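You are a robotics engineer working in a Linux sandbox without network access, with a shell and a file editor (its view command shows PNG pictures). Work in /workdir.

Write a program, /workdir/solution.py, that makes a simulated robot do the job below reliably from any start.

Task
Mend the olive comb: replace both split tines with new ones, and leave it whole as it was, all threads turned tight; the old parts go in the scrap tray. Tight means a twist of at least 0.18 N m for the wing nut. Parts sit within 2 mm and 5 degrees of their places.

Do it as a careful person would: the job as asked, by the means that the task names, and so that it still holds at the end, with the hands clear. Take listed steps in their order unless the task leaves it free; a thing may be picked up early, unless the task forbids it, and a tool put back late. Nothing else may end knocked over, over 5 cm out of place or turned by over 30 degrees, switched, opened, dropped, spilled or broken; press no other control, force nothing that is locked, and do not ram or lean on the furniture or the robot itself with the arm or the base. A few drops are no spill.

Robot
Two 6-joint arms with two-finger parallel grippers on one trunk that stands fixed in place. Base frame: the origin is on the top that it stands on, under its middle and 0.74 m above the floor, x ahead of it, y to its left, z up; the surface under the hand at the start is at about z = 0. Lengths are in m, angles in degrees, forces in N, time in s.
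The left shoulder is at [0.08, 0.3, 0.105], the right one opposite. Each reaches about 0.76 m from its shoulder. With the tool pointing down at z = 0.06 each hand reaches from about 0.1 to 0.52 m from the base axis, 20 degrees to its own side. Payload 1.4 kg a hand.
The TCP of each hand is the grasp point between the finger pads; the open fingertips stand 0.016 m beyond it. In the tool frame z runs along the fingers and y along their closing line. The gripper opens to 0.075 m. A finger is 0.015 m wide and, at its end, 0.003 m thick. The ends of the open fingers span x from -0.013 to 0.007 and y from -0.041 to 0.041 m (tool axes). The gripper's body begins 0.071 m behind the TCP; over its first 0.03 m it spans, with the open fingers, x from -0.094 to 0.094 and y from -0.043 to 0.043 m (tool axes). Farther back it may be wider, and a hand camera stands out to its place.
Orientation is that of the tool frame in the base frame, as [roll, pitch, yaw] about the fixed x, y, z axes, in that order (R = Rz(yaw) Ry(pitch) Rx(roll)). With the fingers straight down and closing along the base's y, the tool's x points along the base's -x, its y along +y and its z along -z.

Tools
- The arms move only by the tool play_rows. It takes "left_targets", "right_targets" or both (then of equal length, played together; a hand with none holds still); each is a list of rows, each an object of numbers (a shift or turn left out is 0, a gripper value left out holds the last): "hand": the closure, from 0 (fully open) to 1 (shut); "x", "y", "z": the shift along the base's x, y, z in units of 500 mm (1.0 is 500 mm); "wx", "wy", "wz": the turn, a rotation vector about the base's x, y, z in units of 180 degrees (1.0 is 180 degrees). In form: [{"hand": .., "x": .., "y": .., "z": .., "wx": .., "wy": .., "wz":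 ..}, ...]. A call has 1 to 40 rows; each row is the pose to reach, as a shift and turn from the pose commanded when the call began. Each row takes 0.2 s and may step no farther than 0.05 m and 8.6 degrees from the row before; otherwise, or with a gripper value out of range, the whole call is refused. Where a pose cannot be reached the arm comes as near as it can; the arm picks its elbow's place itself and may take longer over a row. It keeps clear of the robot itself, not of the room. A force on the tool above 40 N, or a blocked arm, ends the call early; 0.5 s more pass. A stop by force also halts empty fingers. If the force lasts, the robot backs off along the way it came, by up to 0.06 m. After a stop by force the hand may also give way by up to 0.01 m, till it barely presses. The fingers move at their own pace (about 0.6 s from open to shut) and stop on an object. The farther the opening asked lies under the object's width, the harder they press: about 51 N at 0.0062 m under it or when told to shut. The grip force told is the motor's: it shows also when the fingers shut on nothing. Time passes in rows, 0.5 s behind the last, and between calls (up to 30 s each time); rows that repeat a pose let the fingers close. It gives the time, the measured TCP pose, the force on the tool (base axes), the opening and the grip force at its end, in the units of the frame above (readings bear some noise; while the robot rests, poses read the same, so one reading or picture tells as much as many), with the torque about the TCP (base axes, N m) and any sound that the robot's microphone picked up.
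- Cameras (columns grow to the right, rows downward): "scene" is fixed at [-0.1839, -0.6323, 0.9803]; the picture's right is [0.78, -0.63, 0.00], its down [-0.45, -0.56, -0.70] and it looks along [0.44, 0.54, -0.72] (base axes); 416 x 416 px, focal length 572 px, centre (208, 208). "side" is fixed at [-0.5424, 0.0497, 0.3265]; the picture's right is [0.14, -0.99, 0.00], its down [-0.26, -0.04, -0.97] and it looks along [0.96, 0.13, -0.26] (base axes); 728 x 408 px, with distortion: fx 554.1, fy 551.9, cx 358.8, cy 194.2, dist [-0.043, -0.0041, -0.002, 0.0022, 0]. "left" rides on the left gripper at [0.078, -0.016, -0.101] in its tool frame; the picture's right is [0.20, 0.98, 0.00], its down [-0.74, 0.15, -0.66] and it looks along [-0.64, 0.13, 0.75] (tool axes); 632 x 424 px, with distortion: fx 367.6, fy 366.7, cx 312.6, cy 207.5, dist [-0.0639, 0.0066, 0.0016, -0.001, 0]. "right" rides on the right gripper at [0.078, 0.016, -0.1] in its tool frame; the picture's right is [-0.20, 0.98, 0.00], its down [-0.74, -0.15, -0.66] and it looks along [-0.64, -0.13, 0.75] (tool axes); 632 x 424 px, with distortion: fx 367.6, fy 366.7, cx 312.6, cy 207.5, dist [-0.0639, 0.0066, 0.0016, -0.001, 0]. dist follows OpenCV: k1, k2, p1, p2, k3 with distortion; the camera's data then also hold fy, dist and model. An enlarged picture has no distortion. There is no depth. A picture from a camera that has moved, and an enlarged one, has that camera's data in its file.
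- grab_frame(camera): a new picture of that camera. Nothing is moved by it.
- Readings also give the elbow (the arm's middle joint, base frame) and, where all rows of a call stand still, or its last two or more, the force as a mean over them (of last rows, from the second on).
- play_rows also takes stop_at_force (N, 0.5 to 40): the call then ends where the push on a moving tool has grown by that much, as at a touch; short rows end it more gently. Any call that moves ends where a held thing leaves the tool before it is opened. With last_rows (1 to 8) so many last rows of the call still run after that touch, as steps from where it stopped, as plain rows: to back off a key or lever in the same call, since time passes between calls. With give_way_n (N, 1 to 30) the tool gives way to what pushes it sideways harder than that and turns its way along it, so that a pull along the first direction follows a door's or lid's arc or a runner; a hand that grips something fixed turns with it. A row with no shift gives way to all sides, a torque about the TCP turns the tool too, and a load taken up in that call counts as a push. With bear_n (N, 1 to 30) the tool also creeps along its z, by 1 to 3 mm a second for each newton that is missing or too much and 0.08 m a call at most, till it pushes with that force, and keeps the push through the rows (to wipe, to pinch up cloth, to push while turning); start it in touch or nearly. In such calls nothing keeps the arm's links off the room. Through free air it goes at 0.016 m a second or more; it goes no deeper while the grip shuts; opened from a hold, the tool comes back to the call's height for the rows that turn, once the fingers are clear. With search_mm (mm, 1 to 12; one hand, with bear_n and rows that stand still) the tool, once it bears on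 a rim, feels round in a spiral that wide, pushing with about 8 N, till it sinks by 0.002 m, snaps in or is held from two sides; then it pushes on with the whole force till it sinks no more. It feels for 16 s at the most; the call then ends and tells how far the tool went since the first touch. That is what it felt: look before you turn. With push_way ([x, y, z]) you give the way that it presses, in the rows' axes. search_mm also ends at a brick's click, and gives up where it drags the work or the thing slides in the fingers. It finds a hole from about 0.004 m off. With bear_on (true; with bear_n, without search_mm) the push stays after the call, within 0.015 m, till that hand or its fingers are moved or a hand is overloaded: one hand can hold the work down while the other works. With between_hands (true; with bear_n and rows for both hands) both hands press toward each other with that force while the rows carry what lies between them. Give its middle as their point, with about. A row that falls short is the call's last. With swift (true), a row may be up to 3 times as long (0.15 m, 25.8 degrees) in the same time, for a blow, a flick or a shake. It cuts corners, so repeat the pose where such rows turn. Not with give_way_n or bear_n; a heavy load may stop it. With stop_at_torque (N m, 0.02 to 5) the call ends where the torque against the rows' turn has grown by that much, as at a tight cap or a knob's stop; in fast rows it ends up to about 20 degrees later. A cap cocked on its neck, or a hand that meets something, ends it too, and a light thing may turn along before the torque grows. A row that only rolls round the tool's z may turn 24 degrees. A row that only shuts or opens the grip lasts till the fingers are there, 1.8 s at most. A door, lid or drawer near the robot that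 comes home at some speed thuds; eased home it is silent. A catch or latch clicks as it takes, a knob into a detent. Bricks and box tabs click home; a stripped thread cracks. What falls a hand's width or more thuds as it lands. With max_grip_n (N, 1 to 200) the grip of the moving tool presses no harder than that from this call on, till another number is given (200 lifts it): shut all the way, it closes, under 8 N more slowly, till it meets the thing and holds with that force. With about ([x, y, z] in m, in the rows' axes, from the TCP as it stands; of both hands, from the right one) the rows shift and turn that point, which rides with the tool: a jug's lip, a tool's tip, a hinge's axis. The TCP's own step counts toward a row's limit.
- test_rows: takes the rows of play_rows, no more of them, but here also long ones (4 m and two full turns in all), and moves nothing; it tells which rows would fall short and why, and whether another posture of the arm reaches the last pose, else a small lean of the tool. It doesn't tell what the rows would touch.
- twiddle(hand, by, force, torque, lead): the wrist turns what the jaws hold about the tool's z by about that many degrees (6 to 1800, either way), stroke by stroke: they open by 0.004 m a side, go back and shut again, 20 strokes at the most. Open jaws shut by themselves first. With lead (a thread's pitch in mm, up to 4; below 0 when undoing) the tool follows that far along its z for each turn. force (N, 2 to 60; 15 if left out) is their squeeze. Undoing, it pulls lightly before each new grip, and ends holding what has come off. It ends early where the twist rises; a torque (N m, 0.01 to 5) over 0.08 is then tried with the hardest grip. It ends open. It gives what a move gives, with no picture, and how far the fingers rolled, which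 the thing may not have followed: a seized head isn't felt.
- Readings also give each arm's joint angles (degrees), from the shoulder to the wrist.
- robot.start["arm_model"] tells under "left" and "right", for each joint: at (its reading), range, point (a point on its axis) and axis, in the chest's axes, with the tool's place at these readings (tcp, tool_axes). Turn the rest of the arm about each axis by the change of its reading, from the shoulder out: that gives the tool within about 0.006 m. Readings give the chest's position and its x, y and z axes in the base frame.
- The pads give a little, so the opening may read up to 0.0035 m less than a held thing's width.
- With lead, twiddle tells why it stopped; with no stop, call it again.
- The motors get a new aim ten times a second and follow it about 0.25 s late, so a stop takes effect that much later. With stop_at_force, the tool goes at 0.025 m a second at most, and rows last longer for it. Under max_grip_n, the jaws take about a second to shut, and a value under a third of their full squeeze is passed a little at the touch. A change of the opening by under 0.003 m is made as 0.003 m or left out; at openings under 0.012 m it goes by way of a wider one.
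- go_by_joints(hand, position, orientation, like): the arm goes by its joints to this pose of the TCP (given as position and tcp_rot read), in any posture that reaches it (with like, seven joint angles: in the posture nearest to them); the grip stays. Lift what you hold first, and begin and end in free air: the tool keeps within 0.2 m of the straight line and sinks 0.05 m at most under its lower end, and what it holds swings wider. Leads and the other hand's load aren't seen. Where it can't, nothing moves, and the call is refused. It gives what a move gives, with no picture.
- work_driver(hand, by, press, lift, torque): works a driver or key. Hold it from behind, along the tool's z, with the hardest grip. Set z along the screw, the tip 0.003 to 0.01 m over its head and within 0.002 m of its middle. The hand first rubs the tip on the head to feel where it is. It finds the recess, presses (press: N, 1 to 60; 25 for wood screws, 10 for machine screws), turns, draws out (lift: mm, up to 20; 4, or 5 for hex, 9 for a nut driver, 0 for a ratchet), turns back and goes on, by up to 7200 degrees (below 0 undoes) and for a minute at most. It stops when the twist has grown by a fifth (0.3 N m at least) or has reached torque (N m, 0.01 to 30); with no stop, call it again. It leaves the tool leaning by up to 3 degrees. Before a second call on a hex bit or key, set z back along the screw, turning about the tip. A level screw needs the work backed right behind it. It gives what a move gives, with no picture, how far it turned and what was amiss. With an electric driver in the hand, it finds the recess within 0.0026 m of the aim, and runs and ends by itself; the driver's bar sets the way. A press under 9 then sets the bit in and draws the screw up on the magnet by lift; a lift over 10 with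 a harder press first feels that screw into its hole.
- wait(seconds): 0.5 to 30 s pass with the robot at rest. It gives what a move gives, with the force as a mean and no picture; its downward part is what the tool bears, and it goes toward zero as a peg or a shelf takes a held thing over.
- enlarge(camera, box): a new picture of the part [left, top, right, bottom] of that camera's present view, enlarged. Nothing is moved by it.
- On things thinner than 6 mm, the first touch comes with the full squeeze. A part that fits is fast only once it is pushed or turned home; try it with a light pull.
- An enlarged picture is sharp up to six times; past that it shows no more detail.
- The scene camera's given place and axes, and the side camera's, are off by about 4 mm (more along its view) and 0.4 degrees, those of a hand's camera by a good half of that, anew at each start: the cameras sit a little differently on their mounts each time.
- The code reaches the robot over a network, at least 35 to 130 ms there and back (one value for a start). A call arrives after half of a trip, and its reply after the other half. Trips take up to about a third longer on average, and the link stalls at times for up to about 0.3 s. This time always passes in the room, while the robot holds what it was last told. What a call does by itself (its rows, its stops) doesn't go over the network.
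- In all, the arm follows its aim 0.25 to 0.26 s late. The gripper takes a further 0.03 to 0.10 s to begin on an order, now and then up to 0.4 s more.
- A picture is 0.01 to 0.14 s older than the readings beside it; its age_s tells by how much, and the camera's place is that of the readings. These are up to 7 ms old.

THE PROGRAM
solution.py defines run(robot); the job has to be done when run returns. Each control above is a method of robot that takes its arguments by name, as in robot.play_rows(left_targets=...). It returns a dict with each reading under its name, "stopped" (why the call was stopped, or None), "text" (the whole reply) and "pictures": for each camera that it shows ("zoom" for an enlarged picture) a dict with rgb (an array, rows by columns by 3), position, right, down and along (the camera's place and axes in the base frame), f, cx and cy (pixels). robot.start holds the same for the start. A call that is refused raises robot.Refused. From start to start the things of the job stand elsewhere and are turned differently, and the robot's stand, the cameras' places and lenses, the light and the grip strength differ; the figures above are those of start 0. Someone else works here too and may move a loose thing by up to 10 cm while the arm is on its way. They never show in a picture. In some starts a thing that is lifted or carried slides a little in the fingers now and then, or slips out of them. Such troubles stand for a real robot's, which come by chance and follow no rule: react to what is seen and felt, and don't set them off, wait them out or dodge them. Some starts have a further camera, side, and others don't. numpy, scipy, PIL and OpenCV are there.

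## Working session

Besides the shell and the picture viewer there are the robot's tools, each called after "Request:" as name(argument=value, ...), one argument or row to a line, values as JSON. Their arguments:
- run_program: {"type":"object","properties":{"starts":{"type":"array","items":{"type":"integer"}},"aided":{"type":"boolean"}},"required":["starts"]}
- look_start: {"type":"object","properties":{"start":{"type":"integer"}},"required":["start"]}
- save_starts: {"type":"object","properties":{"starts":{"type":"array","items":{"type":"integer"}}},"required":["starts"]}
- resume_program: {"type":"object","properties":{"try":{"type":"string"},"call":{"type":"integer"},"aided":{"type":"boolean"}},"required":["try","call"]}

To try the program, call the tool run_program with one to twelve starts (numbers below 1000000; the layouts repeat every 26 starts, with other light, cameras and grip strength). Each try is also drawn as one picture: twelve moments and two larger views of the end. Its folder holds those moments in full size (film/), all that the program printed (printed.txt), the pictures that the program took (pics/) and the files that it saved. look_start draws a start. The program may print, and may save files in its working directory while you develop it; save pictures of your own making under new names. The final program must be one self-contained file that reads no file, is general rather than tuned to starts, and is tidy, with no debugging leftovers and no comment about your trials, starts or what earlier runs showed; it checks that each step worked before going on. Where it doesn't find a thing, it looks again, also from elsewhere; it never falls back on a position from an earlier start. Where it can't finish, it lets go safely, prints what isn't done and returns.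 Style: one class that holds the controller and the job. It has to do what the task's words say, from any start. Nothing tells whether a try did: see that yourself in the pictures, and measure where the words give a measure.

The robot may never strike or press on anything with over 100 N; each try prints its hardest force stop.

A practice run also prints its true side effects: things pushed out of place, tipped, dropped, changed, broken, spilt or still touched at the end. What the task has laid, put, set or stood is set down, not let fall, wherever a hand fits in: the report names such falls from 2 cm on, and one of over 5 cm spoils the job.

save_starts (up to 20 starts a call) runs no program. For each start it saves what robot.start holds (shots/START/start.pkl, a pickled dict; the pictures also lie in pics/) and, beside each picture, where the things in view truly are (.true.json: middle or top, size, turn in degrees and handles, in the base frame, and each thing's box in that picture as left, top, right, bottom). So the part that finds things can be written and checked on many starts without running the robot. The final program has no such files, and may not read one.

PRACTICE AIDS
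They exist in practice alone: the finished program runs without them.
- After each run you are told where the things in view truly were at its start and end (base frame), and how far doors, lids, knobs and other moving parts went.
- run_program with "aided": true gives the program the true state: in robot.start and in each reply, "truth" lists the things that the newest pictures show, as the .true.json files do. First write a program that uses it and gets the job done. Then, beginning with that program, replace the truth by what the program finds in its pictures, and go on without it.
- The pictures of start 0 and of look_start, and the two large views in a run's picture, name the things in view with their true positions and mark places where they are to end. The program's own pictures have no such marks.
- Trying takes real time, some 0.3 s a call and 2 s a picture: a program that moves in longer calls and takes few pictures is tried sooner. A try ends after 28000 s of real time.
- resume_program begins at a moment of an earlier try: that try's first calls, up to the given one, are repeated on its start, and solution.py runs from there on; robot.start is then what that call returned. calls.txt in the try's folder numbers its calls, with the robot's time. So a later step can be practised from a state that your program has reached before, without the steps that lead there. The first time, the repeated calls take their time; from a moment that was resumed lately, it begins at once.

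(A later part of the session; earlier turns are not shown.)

```bash
cd /workdir && wc -l src/*.py && cat src/d_robot.py
```

```text
   296 src/a_geom.py
   208 src/b_shapes.py
   408 src/c_vision.py
   422 src/d_robot.py
   379 src/e_sight.py
   785 src/f_job.py
  2498 total


# --------------------------------------------------------------------------------- the robot

NUTS = ("first nut", "second nut")
SPARES = ("first spare", "second spare")
NUT_NIP, NUT_OPENING, NUT_LIFT = 9, 23, 27
HOLD_DOWN = 25  # N on a nut that is being tightened, so that the comb does not turn with it
TIGHT = 0.37  # N m read at the wrist; about 0.1 of it is the joints' friction and noise
DIRECTIONS = np.arange(-180, 180, 6.0)


def way_to_hold(turns, opening, widths, grips, rest=EYE, goals=EYE[None], lift=45):
    """A way to hold a kind of part.

    The turns leave the part looking the same. The fingers come with this opening and shut to
    within these widths; grips are the tool's poses on the part, the best first. So held, the part
    is lifted by lift off the table and lies there as in rest; let go as in one of the goals, it
    comes to lie the right way up.
    """
    return Record(turns=turns, opening=opening, widths=widths, grips=list(grips), rest=rest,
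                  goals=goals, lift=lift)


def shallow_grips(frame, heights, tilts):
    """Grips on a frame that take it with the very tips of the fingers."""
    return (frame @ grip_pose(*grid(heights, tilts)) @ move(z=-1.5)).reshape(-1, 4, 4)


TINE_TURNS, HALF_TURNS = spin("z", np.arange(0, 360, 15.0)), spin("z", [0, 180])
BAR_TURNS = np.vstack([HALF_TURNS, HALF_TURNS @ move(z=11.8) @ spin("x", 180)])
ALONG_BAR = move(np.array([[0], [-45], [45]]))
LYING_GRIPS = shallow_grips(EYE, [43, 34, 60], [90, 70, 110, 50, 25, -70, -90, -110])
HANDLING = {
    "tine": way_to_hold(TINE_TURNS, 20, (5, 13.5), [
        *grip_pose(*np.transpose([(66, 10), (66, 20), (66, 0), (64, 30), (66, -15), (58, 40)])),
        *shallow_grips(EYE, [43], [52, 58, 64, -58]), *LYING_GRIPS], LYING),
    "split": way_to_hold(TINE_TURNS, 20, (5, 13.5), [
        *grip_pose(*np.transpose([(60, 52), (43, 50), (62, 40), (64, 28), (66, 12)])),
        *LYING_GRIPS, *shallow_grips(EYE, [43], [58, 125])], LYING),
    "nut": way_to_hold(HALF_TURNS, NUT_OPENING, (13.5, 18), grip_pose(NUT_NIP, [0, 8, 15, 22, 30])),
    "bar": way_to_hold(EYE[None], 48, (30, 36), [
        turn @ grip for grip in grip_pose(7, [0, 8, 15, -10, -20]) for turn in HALF_TURNS]),
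}
# The ways to hold a part that has fallen, in the order in which they are tried.
FALLEN = {
    "nut": [way_to_hold(HALF_TURNS, NUT_OPENING, (13.5, 18),
                        shallow_grips(EYE, [7], [0, 15, -15, 30, -30])),
            way_to_hold(spin("z", [0, 10, -10, 19, -19, 180, 170, -170, 161, -161]), 50, (34, 42),
                        shallow_grips(spin("z", 90), [17], np.arange(-180, 180, 4)),
                        rest=move(z=14) @ spin("x", 122),
                        goals=(move(z=[0, 5, 5, 8, 8, 18, 18, 19, 19])
                               @ spin("x", [0, 28, -28, 20, -20, 30, -30, 36, -36])))],
    "bar": [way_to_hold(BAR_TURNS, 44, (30, 36),
                        shallow_grips(ALONG_BAR, [7], [0, 15, -15]), lift=84),
            way_to_hold(BAR_TURNS, 26, (9, 14),
                        shallow_grips(ALONG_BAR @ move(z=6) @ spin("x", -90), [10], [0, 15, -15]),
                        rest=move(z=17) @ spin("x", 90),
                        goals=move(z=22) @ spin("x", [55, -55]), lift=84)],
}
FALLEN["tine"] = FALLEN["split"] = [
    way_to_hold(TINE_TURNS, 18, (5, 13.5), LYING_GRIPS, LYING, LYING @ HALF_TURNS, 60)]


class CombMender:
    """Keeps a model of the things on the table, and mends the comb with it.

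    A thing's place is given in the frame of its parent: another thing, a hand, or None for the
    table. Its place is None while it has not been found. Steps raise RuntimeError when they fail.
    """

    def __init__(self, robot):
        self.robot, self.state = robot, robot.start
        self.lenses, self.whites = dict(robot.start["pictures"]), {}
        self.rng = np.random.default_rng(0)
        self.arms = {}
        for hand in SIDES:
            mount = inv(self.reading(hand)) @ camera_pose(self.lenses[hand])
            self.arms[hand] = Record(offsets=np.zeros(6), base=BASES[hand], given_mount=mount,
                                     mount=mount, aim=self.reading(hand), aim_known=False,
                                     lag=LAG, sag=np.zeros(6), lead=np.zeros(6), calibrated=False,
                                     parked=False, barred=[])
        self.free_space = np.vstack([self.arm_spheres(hand) for hand in SIDES])
        parts = [("leaflet", "leaflet", None, None), ("comb", "body", None, None),
                 ("block", "block", None, None), ("tray", "tray", None, None),
                 ("bar", "bar", "comb", move(z=BAR_SEAT))]
        parts += [(name, "nut", "comb", move(x, 0, NUT_SEAT)) for name, x in zip(NUTS, STUD_PLACES)]
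        parts += [(name, "tine", "block", move(x, 0, SPARE_SEAT))
                  for name, x in zip(SPARES, SPARE_PLACES)]
        parts += [(f"tine {number}", "tine", "comb", move(x, 0, TINE_SEAT))
                  for number, x in enumerate(TINE_PLACES, 1)]
        self.things = {name: Record(kind=kind, parent=parent, place=place, seats={parent: place},
                                    rest=EYE, hold=None)
                       for name, kind, parent, place in parts}
        self.orange, self.split, self.lost = {}, {}, {}
        self.home, self.leaflet_doubt = None, 20
        self.variety = 0  # how much chance sways a choice; it grows while a step keeps failing

    # ---- the model

    def reading(self, hand):
        pose = move(*np.array(self.state[hand + "_position"]) * 1000)
        pose[:3, :3] = Rotation.from_euler("xyz", self.state[hand + "_tcp_rot"], True).as_matrix()
        return pose

    def joints(self, hand):
        return inverse(BASES[hand], self.reading(hand)) + self.arms[hand].offsets

    def posture(self, hand, poses):
        return inverse(self.arms[hand].base, poses)

    def tool(self, hand, joints):
        return forward(self.arms[hand].base, joints)

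    def room(self, hand, joints):
        return joint_room(joints - self.arms[hand].offsets)

    def reach(self, hand, poses):
        return self.room(hand, self.posture(hand, poses))

    def opening(self, hand):
        return self.state[hand + "_gripper_width"] * 1000

    def pose(self, name):
        """Where a thing or a hand's tool is."""
        if name is None:
            return EYE
        if name in SIDES:
            return self.tool(name, self.joints(name))
        return self.pose(self.things[name].parent) @ self.things[name].place

    def level(self, name):
        """A standing thing's pose without the lean and height that the arm's errors lend it."""
        root = self.things[self.root(name)]
        return flatten(root.place @ inv(root.rest)) @ root.rest @ inv(root.place) @ self.pose(name)

    def attach(self, name, parent, pose):
        self.things[name].parent, self.things[name].place = parent, inv(self.pose(parent)) @ pose

    def put(self, name, parent, place):
        """Note a part's place on a parent; on the table, it then rests in just that attitude."""
        thing = self.things[name]
        thing.parent, thing.place, thing.rest = parent, place, inv(flatten(place)) @ place

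    def handling(self, name):
        return self.things[name].hold or HANDLING[self.things[name].kind]

    def children(self, name):
        return [child for child, thing in self.things.items() if thing.parent == name]

    def family(self, name):
        return [name] + [part for child in self.children(name) for part in self.family(child)]

    def root(self, name):
        parent = None if name in SIDES else self.things[name].parent
        return name if parent is None else self.root(parent)

    def shape(self, name):
        return SHAPES[self.things[name].kind]

    def known(self):
        """The things that stand somewhere known and are not in a hand."""
        return [name for name in self.things if self.root(name) not in SIDES
                and self.things[self.root(name)].place is not None]

    def corners(self, name):
        points = np.vstack([solid.starts for solid in self.shape(name).solids])
        return apply(self.pose(name), points)

    def spheres(self, hand, joints, opening, loaded=True):
        """Middles and radii of spheres on the arm, with the hand and its load last."""
        last = [hand_spheres(hand, round(opening))]
        for name in self.children(hand) if loaded else ():
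            last.append(moved(self.things[name].place, self.shape(name).spheres))
        groups = LINK_SPHERES + [np.vstack(last)]
        points = [apply(frame, group[:, :3])
                  for frame, group in zip(link_frames(self.arms[hand].base, joints), groups)]
        return np.concatenate(points, -2), np.concatenate([group[:, 3] for group in groups])

    def arm_spheres(self, hand):
        return np.column_stack(self.spheres(hand, self.joints(hand), self.opening(hand), False))

    # ---- planning

    def walls(self):
        """Directions and least distances of any walls behind and beside the leaflet."""
        angles = np.array([72, 90, 108, -15, 15, 165, 195])
        ways = spin("z", yaw_of(self.pose("leaflet")) + angles)[:, :3, 0].T
        margins = np.where(np.abs(angles - 90) < 45, 20, 150)
        limits = [(self.free_space[:, :3] @ ways + self.free_space[:, 3:]).max(0) + margins]
        for name in set(self.children(None)) & set(self.known()):
            limits.append((self.corners(name) @ ways).max(0) + (25 if name == "leaflet" else 110))
        return ways, np.max(limits, 0)

    def gaps(self, points, radii, skip=()):
        """For each set of spheres, its least distance from the things, the pole and the walls."""
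        known, spheres = self.known(), numbered(points, radii)
        least = np.full(len(points), float(FAR))
        lower_gaps(least, spheres, FIXTURES)
        for root in set(self.children(None)) & set(known):
            origin, local = inv(self.pose(root)), moved(inv(self.pose(root)), spheres)
            local[:, 3] += self.leaflet_doubt if root == "leaflet" else 0
            if self.children(root):
                local = local[near_boxes(local, np.vstack([self.shape(root).boxes, LOAD_SPACE]))]
            for name in set(self.family(root)) - set(skip):
                place = origin @ self.pose(name)
                lower_gaps(least, moved(inv(place), local), self.shape(name).boxes)
        if "leaflet" in known:
            ways, limits = self.walls()
            large = radii > 8
            room = limits - points[:, large] @ ways - radii[large, None]
            least = np.minimum(least, room.min((1, 2), initial=FAR))
        return least

    def clearance(self, hand, joints, opening, skip=(), loaded=True):
        """For each posture, the arm's least distance from anything."""
        points, radii = self.spheres(hand, joints, opening, loaded)
        base, wrist = len(LINK_SPHERES[0]), sum(map(len, LINK_SPHERES[:4]))
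        least = self.gaps(points[:, base:], radii[base:], skip)
        # The fingertips may brush the table; the rest of the hand keeps off it.
        heights = (points[..., 2] - np.where(radii > 2, radii + 2, -4.5))[:, wrist:]
        if {"comb", "block"} - set(self.known()):
            heights -= 110  # tines may stand anywhere
        barred = [joint_distance(joints, posture) - 35 for posture in self.arms[hand].barred]
        least = np.min([least, heights.min(1), own_gaps(hand, joints), *barred], 0)
        for other in SIDES:
            if other != hand and self.arms[other].parked:
                boxes = np.insert(self.arm_spheres(other), [3, 3, 3], 0, 1)
                lower_gaps(least, numbered(points[:, radii > 2], radii[radii > 2] + 20),
                           boxes[boxes[:, 6] > 8])
        return least

    def choose(self, hand, poses, costs, lift, opening, shut=None, skip=(), need=1.5, margin=0):
        """Index and cost of the best tool pose that the hand can reach from lift above it."""
        heights = np.linspace(0, lift, int(lift / 30) + 2) if lift else np.zeros(1)
        joints = self.posture(hand, move(z=heights)[:, None] @ poses)
        room = self.room(hand, joints).min(0)
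        reached = (room > 1.5 + margin) & (lowest_point(hand, poses) > -4)
        costs = np.where(reached, costs + 20 / (np.abs(room) + 3), np.inf)
        costs += self.variety * self.rng.random(len(costs))
        order, best = np.argsort(costs)[:np.isfinite(costs).sum()], (None, np.inf)
        for rank, chunk in enumerate(np.split(order[:1500], [12, 24, 48, 96, 200, 400, 700, 1100])):
            if not len(chunk) or costs[chunk[0]] + 1 + rank ** 2 / 3 > best[1]:
                break
            gaps = self.clearance(hand, joints[:, chunk].reshape(-1, 6), opening, skip, False)
            gaps = gaps.reshape(len(heights), -1).min(0)
            totals = np.where(gaps > need, costs[chunk] + 12 / (np.abs(gaps) + 1), np.inf)
            if shut and totals.min() < best[1]:
                gaps = self.clearance(hand, joints[0, chunk], shut, skip, False)
                totals[gaps < need - 1] = np.inf
            if totals.min() < best[1]:
                best = chunk[totals.argmin()], totals.min()
        return best

    def route(self, hand, goal, opening):
        """Postures to pass through on a free way to goal."""
        start = self.joints(hand)
        nodes = ends = np.array([start, goal])
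        at_ends = self.clearance(hand, ends, opening)
        raised = self.posture(hand, move(z=[[60], [120], [180]]) @ self.tool(hand, ends))

        def free(joints):
            away = joint_distance(joints[:, None], ends)
            need = np.minimum((at_ends - 1.5 + away * wide / 175).min(1), wide)
            return self.clearance(hand, joints, opening) > need

        @lru_cache(None)
        def linked(i, j):
            return free(joint_line(nodes[i], nodes[j], 10)).all()

        for count, wide in ((0, 18), (150, 18), (20, 14), (300, 12), (40, 8), (600, 8)):
            linked.cache_clear()
            if count:
                shares = self.rng.uniform(-0.3, 1.3, (count, 1)).clip(0, 1)
                between = start + shares * (goal - start)
                size = self.rng.uniform(0.1, 1, (count, 1))
                shifts = size * self.rng.normal([0, 0, 70], [70, 70, 50], (count, 3))
                tries = self.posture(hand, move(*shifts.T) @ self.tool(hand, between))
                tries += size ** 2 * self.rng.normal(0, [8, 5, 5, 12, 8, 25], (count, 6))
                tries = np.vstack([tries, *raised]).clip(LOWEST + 6, HIGHEST - 6)
                tries = tries[self.room(hand, tries) > 2]
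                nodes = np.vstack([ends, tries[free(tries)]])
            path = shortest_path(joint_distance(nodes[:, None], nodes) ** 1.6 + 200, linked)
            if path:
                return nodes[path]
        lures = (start + self.rng.random((4000, 1)) * (goal - start)
                 + self.rng.normal(0, [15, 20, 20, 30, 25, 60], (4000, 6)))
        path = grow_path(ends, lures[self.room(hand, lures) > 4][:1000], free)
        self.note("GROWN", hand, path and len(path))  # DEV
        if not path:
            raise RuntimeError(f"no free way for the {hand} arm")
        return cut_short(path, lambda a, b: free(joint_line(a, b, 10)).all())

    # ---- moving

    def send(self, hand, aims, openings=None):
        """Command the tool, a row for each pose as the motors would read it."""
        arm = self.arms[hand]
        self.restore_aim(hand)
        openings = np.broadcast_to(np.nan if openings is None else openings, len(aims))
        for first in range(0, len(aims), 40):
            chunk = aims[first:first + 40]
            steps = difference(arm.aim, chunk) / [500, 500, 500, 180, 180, 180]
            rows = [dict(zip(("x", "y", "z", "wx", "wy", "wz"), step.tolist())) for step in steps]
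            for row, opening in zip(rows, openings[first:]):
                if np.isfinite(opening):
                    row["hand"] = float(1 - opening / WIDEST)
            strides = difference(np.concatenate([[arm.aim], chunk[:-1]]), chunk)
            swift = bool(norm(strides[:, :3], axis=1).max() > 48
                         or norm(strides[:, 3:], axis=1).max() > 8.4)
            self.state = self.robot.play_rows(**{hand + "_targets": rows}, swift=swift)
            arm.aim, arm.parked = chunk[-1], False
            if self.state["stopped"] or "out of reach" in self.state["text"]:
                arm.aim, arm.aim_known = self.reading(hand), False
                if "meet the robot" in self.state["text"]:
                    arm.barred.append(self.joints(hand))
                    raise RuntimeError(f"the {hand} arm comes too near the robot's body")
                if self.state["stopped"] or len(aims) > 1:
                    raise RuntimeError(f"the {hand} arm fell short: {self.state['stopped']}")

    def command(self, hand, joints, openings=None):
        motors = (joints - self.arms[hand].offsets).clip(LOWEST, HIGHEST)
        self.send(hand, forward(BASES[hand], motors), openings)

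    def play(self, hand, way, openings=None, press=0.0, trim=0.0):
        """Move through postures, leading each joint by its lag and by what it takes to press."""
        arm, leads = self.arms[hand], []
        for change in np.diff(way, axis=0, prepend=[self.joints(hand)]):
            arm.lead = np.clip(arm.lead + 2 * change, -arm.lag, arm.lag)
            leads.append(arm.lead + arm.sag)
        self.command(hand, way + leads + np.reshape(press, (-1, 1)) * strain(way) + trim, openings)

    def follow(self, hand, poses, openings=None, press=0.0, trim=0.0):
        self.play(hand, self.posture(hand, np.asarray(poses)), openings, press, trim)

    def restore_aim(self, hand):
        """Make the robot's commanded pose known again, by commanding the one it stands in."""
        arm = self.arms[hand]
        if not arm.aim_known:
            motors = inverse(BASES[hand], self.reading(hand)).clip(LOWEST + 0.5, HIGHEST - 0.5)
            aim, arm.aim, arm.aim_known = forward(BASES[hand], motors), self.reading(hand), True
            self.state = self.robot.go_by_joints(
                hand=hand, position=(aim[:3, 3] / 1000).tolist(),
                orientation=Rotation.from_matrix(aim[:3, :3]).as_euler("xyz", True).tolist(),
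                like=list(self.state[hand + "_joint angles"]))
            arm.aim = aim

    def back_off(self, hand):
        """Draw the hand away from anything that it may be touching."""
        steps = np.stack(grid([0, -1, 1], [0, -1, 1], [0, 1]), -1)
        shifts = move(*(12 * steps.T / norm(steps, axis=1).clip(1)))
        way = [self.joints(hand)]
        while len(way) < 8:
            tries = self.posture(hand, shifts @ self.tool(hand, way[-1]))
            gaps = self.clearance(hand, tries, self.opening(hand))
            if gaps[0] > -3:
                break
            way.append(tries[(gaps + 10 * self.room(hand, tries).clip(max=0)).argmax()])
        if len(way) > 1:
            self.note("back off", len(way), gaps.max())  # DEV
            self.play(hand, np.array(way[1:]))

    def travel(self, hand, pose, opening=None):
        """Go to a pose by a free way, and learn the joints' friction from how they arrive."""
        self.back_off(hand)
        nodes = self.route(hand, self.posture(hand, pose), max(opening or 0, self.opening(hand)))
        way = [joint_line(a, b, 55) for a, b in zip(nodes, nodes[1:])]
        self.play(hand, np.vstack(way), opening)
        arm, miss = self.arms[hand], np.clip(nodes[-1] - self.joints(hand), -0.6, 0.6)
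        arm.sag = np.clip(arm.sag + 0.1 * miss, -0.5, 0.5)
        arm.lag = np.clip(arm.lag + 0.1 * miss * arm.lead / arm.lag, 0.1, 0.8)

    def slide(self, hand, pose, step=20, trim=0.0):
        self.follow(hand, line(self.pose(hand), pose, step), trim=trim)

    def grip(self, hand, opening):
        self.restore_aim(hand)
        self.send(hand, self.arms[hand].aim[None], opening)

    def nudge(self, hand, pose):
        """Shift the command by what the joints lack to reach pose."""
        aim, goal = inverse(BASES[hand], self.arms[hand].aim), self.posture(hand, pose)
        lead = aim - inverse(BASES[hand], self.reading(hand))
        self.command(hand, goal + lead.clip(-1.5, 1.5)[None])

    def settle(self, hand, pose, tolerance):
        """Nudge the tool nearer to a pose, without bearing down again on what holds it up."""
        for _ in range(4):
            before = self.pose(hand)
            if is_near(before, pose, tolerance, 1):
                break
            self.nudge(hand, pose)
            held_up = min(before[2, 3], self.pose(hand)[2, 3]) - pose[2, 3]
            pose = move(z=max(held_up, 0)) @ pose

    def rise(self, hand):
        """Draw the hand straight up, clear of the things on the table, as far as it reaches."""
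        poses = move(z=np.arange(0, max(135 - self.pose(hand)[2, 3], 9), 8)) @ self.pose(hand)
        reached = np.cumprod(self.reach(hand, poses[1:]) > -0.5).sum()
        if reached:
            self.slide(hand, poses[reached], 12)

    def park(self, hand, swing=None):
        """Fold the arm up, away from the work or else turned outward by about swing."""
        swings, reaches = grid(np.arange(-60, 91, 10), [215, 250, 285, 320])
        poses = (move(*BASES[hand][:2]) @ spin("z", swings * SIDES[hand]) @ move(reaches)
                 @ spin("z", 180) @ grip_pose(165, 15))
        costs = np.abs(swings - (30 if swing is None else swing)) / 20 + reaches / 50
        for name in {"comb", "block", "tray"} & set(self.known()) if swing is None else ():
            costs += 25 * np.exp(-norm(poses[:, :2, 3] - self.pose(name)[:2, 3], axis=1) / 150)
        index, _ = self.choose(hand, poses, costs, 0, WIDEST, need=5)
        if index is not None and not is_near(self.pose(hand), poses[index], 20, 10):
            self.travel(hand, poses[index])
        self.arms[hand].parked = True

    def take_up(self, hand):
        """Get the other arm out of the way and this one ready for fine work."""
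        for other in SIDES:
            if other != hand and not self.arms[other].parked:
                self.park(other)
        if not self.arms[hand].calibrated:
            self.calibrate(hand)
```

```bash
cd /workdir && cat src/f_job.py | head -420
```

```text
    # ---- carrying

    def table_outline(self):
        """The part of the table that is sure to be there: what lies between the things on it."""
        marks = [self.corners(name)[:, :2] for name in ("comb", "block", "tray")]
        marks += [apply(self.pose("leaflet"), [(-210, -97, 0), (210, -97, 0)])[:, :2],
                  apply(self.home @ inv(self.level("comb")), self.corners("comb"))[:, :2],
                  [(0, 0), (60, 300), (60, -300)]]
        return Delaunay(np.vstack(marks))

    def table_spots(self, name, rests=None):
        """Poses and costs for laying a part on a free bit of table, near the comb."""
        table, comb = self.table_outline(), self.pose("comb")[:2, 3]
        rests = self.handling(name).rest @ HALF_TURNS if rests is None else rests
        x, y, yaw = np.random.default_rng(0).uniform([80, -400, 0], [520, 400, 360], (3000, 3)).T
        poses = planar(x, y + self.home[1, 3], yaw)[:, None] @ rests
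        rim = self.shape(name).spheres
        rim = rim[::len(rim) // 40 + 1]
        points = apply(poses[:, 0], rim[:, :3])
        inside = np.all([table.find_simplex(points[..., :2] + shift) >= 0
                         for shift in ((20, 0), (-20, 0), (0, 20), (0, -20))], (0, 2))
        gaps = self.gaps(points, rim[:, 3] + 30, [name]) + 30
        good = inside & (gaps > 25)
        costs = norm(poses[:, 0, :2, 3] - comb, axis=1) / 150 + (60 - gaps) / 8
        worse = (lean_of(rests) - lean_of(rests[0])) ** 2 / 200 + abs(rests - rests[0])[:, 2, 3] / 2
        costs = costs[:, None] + worse
        return poses[good].reshape(-1, 4, 4), costs[good].ravel()

    def tray_spots(self):
        """Poses and costs for a tine that lies in the tray, or slants with its peg on the floor."""
        x, y, yaw, slant, roll = self.rng.uniform([-35, -50, 0, 0, 0], [35, 50, 360, 60, 360],
                                                  (150000, 5)).T
        poses = planar(x, y, yaw) @ spin("y", 90 - slant) @ move(z=-40) @ spin("z", roll)
        spheres = np.array([(0, 0, 3, 4), (0, 0, 16, 8.5), (0, 0, 90, 2.5)])
        points = apply(poses, spheres[:, :3])
        poses[:, 2, 3] += TRAY_FLOOR + 2 - (points[..., 2] - spheres[:, 3]).min(1)
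        fallen = points[:, 0] + 85 * spin("z", yaw)[:, :3, 0]
        spare = ([54, 69] - np.abs(np.hstack([points, fallen[:, None]])[..., :2])).min((1, 2))
        good = (spare > 3) & (np.abs(poses[:, 2, 1]) < 0.55)
        costs = (slant / 20) ** 2 + 15 / (np.abs(spare) + 1) + 4 * np.abs(poses[:, 2, 1])
        poses, costs = flatten(self.pose("tray")) @ poses[good], costs[good]
        kept = np.zeros(len(poses), bool)
        for hand in SIDES:
            for grip in HANDLING["split"].grips:
                kept[np.flatnonzero(self.reach(hand, poses @ grip) > 3)[:900]] = True
        return poses[kept], costs[kept]

    def comb_spots(self, name, x, z):
        """Poses and costs for a part in its place; a tine is best seen from beside the row."""
        turns = self.handling(name).turns
        costs = np.clip(5 - 8 * np.abs(turns[:, 1, 0]), 0, 5) * (self.things[name].kind == "tine")
        return flatten(self.pose("comb")) @ move(x, 0, z) @ turns, costs

    def lift_for(self, name, base, grip):
        """How far above its place on base a part is brought or taken away."""
        if base in (None, "tray"):
            return self.handling(name).lift
        over_tine = TINE_LENGTH + 17 - (grip @ NIP)[2, 3]
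        return {"bar": 84, "nut": NUT_LIFT}.get(self.things[name].kind, over_tine)

    def plan_carry(self, name, base=None, spots=None, hands=SIDES, grips=None, margin=0):
        """The hand and grip with which a part can be both taken and put on one of the spots."""
        thing, handling, best = self.things[name], self.handling(name), Record(cost=np.inf)
        terms = handling.opening, np.mean(handling.widths), [name], 1.5, margin + 1
        starts = self.level(name) @ handling.turns
        for hand in hands:
            for rank, grip in enumerate(grips or handling.grips):
                cost = 0.3 * min(rank, 10) + 5 * (not self.arms[hand].calibrated)
                takes = starts @ grip
                askew = 30 * takes[:, 2, 1] ** 2
                lifts = [self.lift_for(name, parent, grip) for parent in (thing.parent, base)]
                index, more = self.choose(hand, takes, askew, lifts[0], *terms)
                if cost + more < best.cost:
                    cost += more
                    if spots:
                        cost += self.choose(hand, spots[0] @ grip, spots[1], lifts[1], *terms)[1]
                    if cost < best.cost:
                        best = Record(cost=cost, hand=hand, turn=handling.turns[index], grip=grip)
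                        best.rank = rank  # DEV
        return best if np.isfinite(best.cost) else None

    def approach(self, hand, base, place, lift, opening=None):
        """Bring the tool, or the part that it holds, over its place on base, by sight."""
        mark = base and self.root(base)
        for turn in range(5):
            target = self.tool_for(hand, self.pose(base) @ place)
            above = move(z=lift) @ target
            if self.reach(hand, np.array([target, above])).min() < -0.5:
                break
            if turn and is_near(self.pose(hand), above, 12, 4):
                self.settle(hand, above, 4)
                return target
            self.travel(hand, above, opening)
            if self.children(hand):
                self.see_held(hand)
            if mark and not self.see(hand, mark, clearly=mark in ("tray", "block")):
                self.peek(hand, mark)
                mark = None
        raise RuntimeError(f"the {hand} hand cannot get into place")

    def grips(self, hand, name):
        """Shut the fingers; tells whether they stop at the width of this part."""
        self.grip(hand, 0)
        least, most = self.handling(name).widths
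        self.note("closed on", name, self.opening(hand))  # DEV
        return least < self.opening(hand) < most

    def close_on(self, hand, name):
        if not self.grips(hand, name):
            raise RuntimeError(f"the fingers do not hold the {name}")

    def take(self, name, plan):
        thing, hand, opening = self.things[name], plan.hand, self.handling(name).opening
        place, lift = plan.turn @ plan.grip, self.lift_for(name, thing.parent, plan.grip)
        self.note("pick", name, hand, "cost %.1f rank %d" % (plan.cost, plan.rank))  # DEV
        target = self.approach(hand, name, place, lift, opening)
        fallen = thing.hold or thing.parent is None and thing.kind in ("tine", "split")
        if fallen:  # it is taken with the fingertips down on the table
            target = move(z=-np.clip(lowest_point(hand, self.level(name) @ place), 0, 4)) @ target
        self.slide(hand, target)
        self.settle(hand, target, 1)
        self.close_on(hand, name)
        self.attach(name, hand, self.pose(name) @ plan.turn)
        self.slide(hand, move(z=lift) @ target, 14)
        self.close_on(hand, name)
        if fallen:
            self.see_held(hand)

    def pick(self, name, base, spots, hands=SIDES, grips=None):
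        """Take a part so that it can go on one of spots(); gives the hand that holds it."""
        thing = self.things[name]

        def planner(margin):
            return self.plan_carry(name, base, spots(), hands, grips, margin)

        if thing.parent not in SIDES:
            movable = thing.hold or base and (thing.parent is None or base == "tray")
            plan = self.arrange(planner, name if movable else None)
            if not plan:
                raise RuntimeError(f"no way to carry the {name}")
            self.take(name, plan)
        return thing.parent

    def relay(self, name, planner):
        """Lay a part on the table where planner(margin) has a plan; tells whether there is room."""
        thing, handling = self.things[name], self.handling(name)
        before = thing.parent, thing.place, thing.rest
        poses, costs = self.table_spots(name, handling.rest[None])
        grips = [grip for grip in handling.grips if self.plan_carry(name, grips=[grip])]
        for pose in poses[np.argsort(costs)[:120]] if grips else ():
            turned = pose @ handling.turns
            spots = turned, 30 * turned[:, 2, 1] ** 2
            plan = self.plan_carry(name, None, spots, grips=grips)
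            self.put(name, None, pose)
            onward, (thing.parent, thing.place, thing.rest) = plan and planner(3), before
            if onward:
                self.note("relay", name)  # DEV
                self.take_up(plan.hand)
                self.take(name, plan)
                self.lay_down(plan.hand, None, spots)
                return True
        return False

    def bring(self, hand, base, spots):
        """Bring the part held over the best of the spots; gives that spot's place on base."""
        name, = self.children(hand)
        thing, grip = self.things[name], inv(self.things[name].place)
        lift, poses = self.lift_for(name, base, grip), spots[0] @ grip
        # A part that sits deep in the fingers is let go when their tips are on the table.
        poses = move(z=np.clip(-2 - lowest_point(hand, poses), 0, 10)) @ poses
        index, _ = self.choose(hand, poses, spots[1], lift, self.handling(name).opening,
                               self.opening(hand), need=0.3, margin=-1)
        if index is None:
            raise RuntimeError(f"no way to put the {name} in place")
        self.note("put", name, "lean %.0f" % lean_of(spots[0][index]), "cost %.1f" % spots[1][index])  # DEV
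        place = thing.seats[base] = inv(self.level(base) if base else EYE) @ spots[0][index]
        self.approach(hand, base, place, lift)
        self.close_on(hand, name)
        return place

    def tool_for(self, hand, pose):
        """The tool's pose with the part that it holds, or else itself, at pose."""
        for name in self.children(hand):
            return pose @ inv(self.things[name].place)
        return pose

    def release(self, hand, base, place):
        name, = self.children(hand)
        lift = self.lift_for(name, base, inv(self.things[name].place))
        way = self.posture(hand, line(self.pose(hand), move(z=lift) @ self.pose(hand)))
        self.play(hand, self.joints(hand)[None])
        self.grip(hand, self.handling(name).opening)
        self.put(name, base, place)
        self.play(hand, way)

    def lay_down(self, hand, base, spots):
        place = self.bring(hand, base, spots)
        target = self.tool_for(hand, self.pose(base) @ place)
        self.slide(hand, move(z=-min(2.5, lowest_point(hand, target) + 4)) @ target, 12)
        self.release(hand, base, place)

    def set_down(self, hand, name):
        """Lay the part held on the table, as nearly the right way up as the hand can."""
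        poses = self.pose(hand) @ spin("y", np.arange(-75, 76, 15)) @ self.things[name].place
        heights = apply(poses @ inv(self.pose(name)), self.corners(name))[..., 2].min(1)
        rests = [*self.handling(name).rest @ HALF_TURNS]
        rests += [inv(flatten(pose)) @ pose for pose in move(z=-heights) @ poses]
        self.lay_down(hand, None, self.table_spots(name, np.array(rests)))
        if not self.lies_rightly(name):
            self.lost[name] = self.pose(name)

    def hover(self, hand, place, tolerance, trim=0.0):
        """Bring the part held to rest at a place over the comb, true to the picture.

        It comes from above each time, so that the joints' play is taken up for the way on down.
        Gives the trim of the joints' commands that makes up for their friction there.
        """
        name, = self.children(hand)
        ends = np.outer([-60, 60], [name == "bar", 0, 0])
        for turn in range(10):
            target = self.tool_for(hand, self.pose("comb") @ place)
            poses = move(z=np.array([8, 5, 2.5, 0.8, 0])) @ target
            way = self.posture(hand, np.vstack([line(self.pose(hand), poses[0], 12), poses]))
            self.play(hand, way, trim=trim)
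            if self.pose(hand)[2, 3] > target[2, 3] + 8:
                raise RuntimeError(f"the {name} is held up on its way down")
            trim = (trim + 0.6 * (way[-1] - self.joints(hand))).clip(-0.7, 0.7)
            if turn % 3 == 0:
                self.see_held(hand)
            if not self.see(hand, "comb") and name != "bar":  # the bar may well hide the comb
                self.lose("comb")
            miss = apply(inv(self.pose("comb")) @ self.pose(name), ends) - apply(place, ends)
            self.note("hover", miss.round(1).ravel()[:6 if name == "bar" else 3])  # DEV
            if norm(miss * [1, 1, 0.15], axis=1).max() < tolerance * (1 + turn / 10):
                break
        return trim + 0.4 * (way[-1] - self.joints(hand))

    def sinks(self, hand, height, trim):
        """Go straight down to a height; gives how far above it the hand stays."""
        goal = move(z=height - self.pose(hand)[2, 3]) @ self.pose(hand)
        self.slide(hand, goal, 4, trim)
        self.note("sinks", difference(self.pose(hand), goal).round(1), self.state[hand + "_ft_force"])  # DEV
        return self.pose(hand)[2, 3] - height

    def plug_in(self, hand, place):
        """Lower the peg of the tine held into its hole; tells whether it went home."""
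        name, = self.children(hand)
        bias = np.zeros(3)
        for attempt in range(6):
            aside = bias + np.r_[self.rng.normal(0, 0.3 * max(attempt - 1, 0), 2), PEG + 4.5]
            trim = self.hover(hand, move(*aside) @ place, 0.5)
            home = self.tool_for(hand, self.pose("comb") @ move(*bias) @ place)[2, 3]
            if self.sinks(hand, home + 6.5, trim) < 3 and self.sinks(hand, home - 3, trim) < 6:
                return True
            # A peg that stands on the rim shows how far off its range from the camera was judged.
            self.see_held(hand)
            self.see(hand, "comb")
            foot, eye = ((inv(self.pose("comb")) @ pose)[:3, 3]
                         for pose in (self.pose(name), self.pose(hand) @ self.arms[hand].mount))
            above = foot[2] - place[2, 3] - PEG
            if abs(above) < 3.5:
                bias = (foot - eye) * above / (foot - eye)[2]
            self.note("bias", (foot - place[:3, 3]).round(1), bias.round(1))  # DEV
        return False

    def slip_on(self, hand, place):
        """Lower the bar over the tines, wiggling it while it stands on the studs; as plug_in."""
        trim = self.hover(hand, move(z=82) @ place, 1.5)
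        trim = self.hover(hand, move(z=52) @ place, 1.2, trim)
        seat = self.pose("comb") @ place
        home, studs = self.tool_for(hand, seat)[2, 3], STUD_TOP - BAR_SEAT
        beats = np.arange(25) * np.pi / 12
        for _ in range(8):
            entered = self.sinks(hand, home + studs - 9, trim) < 4.5
            if entered and self.sinks(hand, home + 5, trim) < 6:
                self.sinks(hand, home - 3, trim)
                self.see_held(hand)
                ends = apply(inv(seat) @ self.pose("bar"), np.outer(STUD_PLACES, [1, 0, 0]))
                self.note("ends", ends[:, 2])  # DEV
                if ends[:, 2].max() < studs - 6:
                    return True
            waves = np.sin(np.outer([2, 3, 4], beats) + self.rng.uniform(0, 7, (3, 1)))
            shakes = planar(*waves * np.abs(np.sin(beats / 2)) ** 0.5 * [[3], [3], [2.2]])
            way = self.tool_for(hand, move(z=studs - 2) @ seat @ shakes)
            self.follow(hand, way, press=3)
            self.note("wiggled", self.pose(hand)[2, 3] - home)  # DEV
        return False

    # ---- turning nuts

    def stroke_merits(self, hand, name, x, tilt):
        """For each middle direction of a half turn, the least room that the hand has in it."""
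        heights = np.array([[NUT_SEAT], [STUD_TOP], [NUT_SEAT + NUT_LIFT]])
        stud = flatten(self.pose("comb")) @ move(x)
        poses = move(*stud[:2, 3], heights) @ spin("z", DIRECTIONS) @ grip_pose(NUT_NIP, tilt)
        joints, skip = self.posture(hand, poses), [name, "bar", "comb"]
        pressing = joints[0] - self.arms[hand].offsets + HOLD_DOWN * strain(joints[0])
        turning = np.min([self.room(hand, joints).min(0) - 1.5, joint_room(pressing) + 4,
                          own_gaps(hand, pressing) - 4], 0).clip(max=8)
        ends, some = turning.copy(), turning > 0
        if some.sum() > len(DIRECTIONS) / 2:
            ends[some], lifted, shut = (
                self.clearance(hand, joints[level, some], opening, skip, False) - 1.5
                for level, opening in ((0, NUT_OPENING), (2, NUT_OPENING), (0, 16)))
            turning[some] = np.min([turning[some], lifted, shut], 0)
        return np.min([np.roll(turning, k) for k in range(-16, 17)]
                      + [np.roll(ends, k) for k in (-16, -14, 14, 16)], 0)

    def plan_strokes(self, name, x, least=0):
        """The hand, the tilt and the middle direction for half turns of a nut on the stud at x."""
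        best = None
        for hand in SIDES:
            for tilt in (0, 6, 12, 18, 24, 32):
                merits = self.stroke_merits(hand, name, x, tilt)
                index = (merits + 0.1 * (np.roll(merits, 1) + np.roll(merits, -1))).argmax()
                worth = (merits[index] - tilt / 12 + 2 * self.arms[hand].calibrated
                         + self.variety * self.rng.random())
                if merits[index] > least and (not best or worth > best.worth):
                    best = Record(hand=hand, tilt=tilt, middle=DIRECTIONS[index], worth=worth,
                                  least=merits[index], grip=grip_pose(NUT_NIP, tilt))
        return best

    def prepare_strokes(self, name, x):
        plan = self.arrange(lambda margin: self.plan_strokes(name, x, margin))
        if not plan:
            raise RuntimeError(f"no room to turn the {name}")
        self.note("strokes", name, plan.hand, plan.tilt, plan.middle, "least %.1f" % plan.least)  # DEV
        return plan

    def stroke_start(self, name, plan, way, firm):
        """The tool's pose on a nut for a stroke this way (1 undoes), and the angle it can turn.

        For a firm stroke the fingers keep well off the bar and come already close to the wings.
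        """
        pose = move(z=3 * firm) @ self.pose(name)
        headings = yaw_of(np.array([pose, self.pose(plan.hand) @ inv(plan.grip)]))
        wings, fingers = wrap(way * (headings - plan.middle))
        # Where the wings can be taken at either end of the half turn, the hand keeps to its end.
        latest = 72 - 6 * firm + 5 * (fingers > 0)
        ahead = max(latest - (latest - wings) % 180 + 12 * firm, -96)
        start = pose @ spin("z", plan.middle + way * ahead - yaw_of(pose))
        return start @ plan.grip, way * (96 - ahead)

    def grip_nut(self, name, plan, way, firm):
        """Look at a nut on its stud and grip it; gives the tool's pose and the stroke's angle."""
        hand, lifts = plan.hand, move(z=np.array([NUT_LIFT, 45, 65]) - 3 * firm)
        for _ in range(5):
            target, _ = self.stroke_start(name, plan, way, firm)
            if not is_near(self.pose(hand), lifts[0] @ target, 45, 25):
                reached = self.reach(hand, lifts @ target) > 2
                self.travel(hand, lifts[max(reached.sum() - 1, 0)] @ target, NUT_OPENING)
            elif not is_near(self.pose(hand), lifts[0] @ target, 9, 16):
                self.travel(hand, lifts[0] @ target, NUT_OPENING)
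            if not self.nut_on_stud(self.see(hand, "comb") or self.lose("comb"), name):
                self.lose(name)
            target, angle = self.stroke_start(name, plan, way, firm)
            if is_near(self.pose(hand), lifts[0] @ target, 9, 16):
                break
        else:
            raise RuntimeError(f"cannot get over the {name}")
        over = move(z=20) @ target
        way_down = np.vstack([line(self.pose(hand), over, 20, 16)[-2:], line(over, target, 20)])
        self.follow(hand, way_down, NUT_OPENING)
        self.settle(hand, target, 1.6)
        self.close_on(hand, name)
        return target, angle

    def screw(self, name, angles):
        """The motions that take a nut along its thread by these angles."""
        axis = self.pose(name)
        return axis @ move(z=angles * PITCH / 360) @ spin("z", angles) @ inv(axis)

    def turn(self, hand, name, start, angle, back=None, press=4):
        """Turn a gripped nut, pressing so that the comb stays; gives the tool's end pose.

        With an angle for back, the hand then lets go, rises and turns by that for the next stroke.
        """
        motions = self.screw(name, np.r_[[0] * (press // 10), eased(abs(angle) / 15) * angle])
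        way = np.vstack([motions, motions[-1:]]) @ start
        presses, openings, end = [press] * len(motions) + [0], [0] * len(way), way[-1]
        if back is not None:
            away = self.way_back(name, end, back)
            way, presses = np.vstack([way, away]), presses + [0] * len(away)
            openings += [NUT_OPENING] * len(away)
        self.follow(hand, way, openings, presses)
        self.attach(name, "comb", motions[-1] @ self.pose(name))
        return end

    def way_back(self, name, end, angle):
        """Poses that open the hand on a nut, rise over its wings and turn there by the angle."""
        top = move(z=NUT_LIFT) @ end
        back = self.screw(name, angle * eased(abs(angle) / 23)) @ top
        return np.vstack([[end, end], line(end, top, NUT_LIFT), back])

    def comes_off(self, hand, name, pose):
        """Whether a gripped nut comes away at a light pull; if not, the hand is lowered again."""
        place = self.things[name].place
        self.attach(name, hand, self.pose(name))
        free = False
        try:
            self.slide(hand, move(z=11) @ pose, 6)
            comb = self.match(self.look_at(hand, "comb"), "comb", self.level("comb"),
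                              spread((4, 4, 5), (1.5, 1.5, 3)), True)
            free = comb.good and (inv(comb.pose) @ self.pose(name))[2, 3] > STUD_TOP + 3
            self.note("pull", name, "%.1f -> %.1f" % (place[2, 3], (inv(comb.pose) @ self.pose(name))[2, 3]))  # DEV
        finally:
            self.things[name].seats["comb"] = place
            if not free:
                self.things[name].parent, self.things[name].place = "comb", place
        if not free:
            self.slide(hand, pose, 6)
        return free

    def tighten(self, hand, name, start, angle):
        """Turn a gripped nut in short steps, pressing the comb down; tells whether it got tight."""
        angles, heading = np.arange(0, angle, -4.0), yaw_of(self.pose("comb"))
        way = self.screw(name, angles) @ start
        self.follow(hand, way[[0, 0, 0]], press=HOLD_DOWN * eased(2))
        step, twists, dragged, tight = 0, [0], 0, False
```

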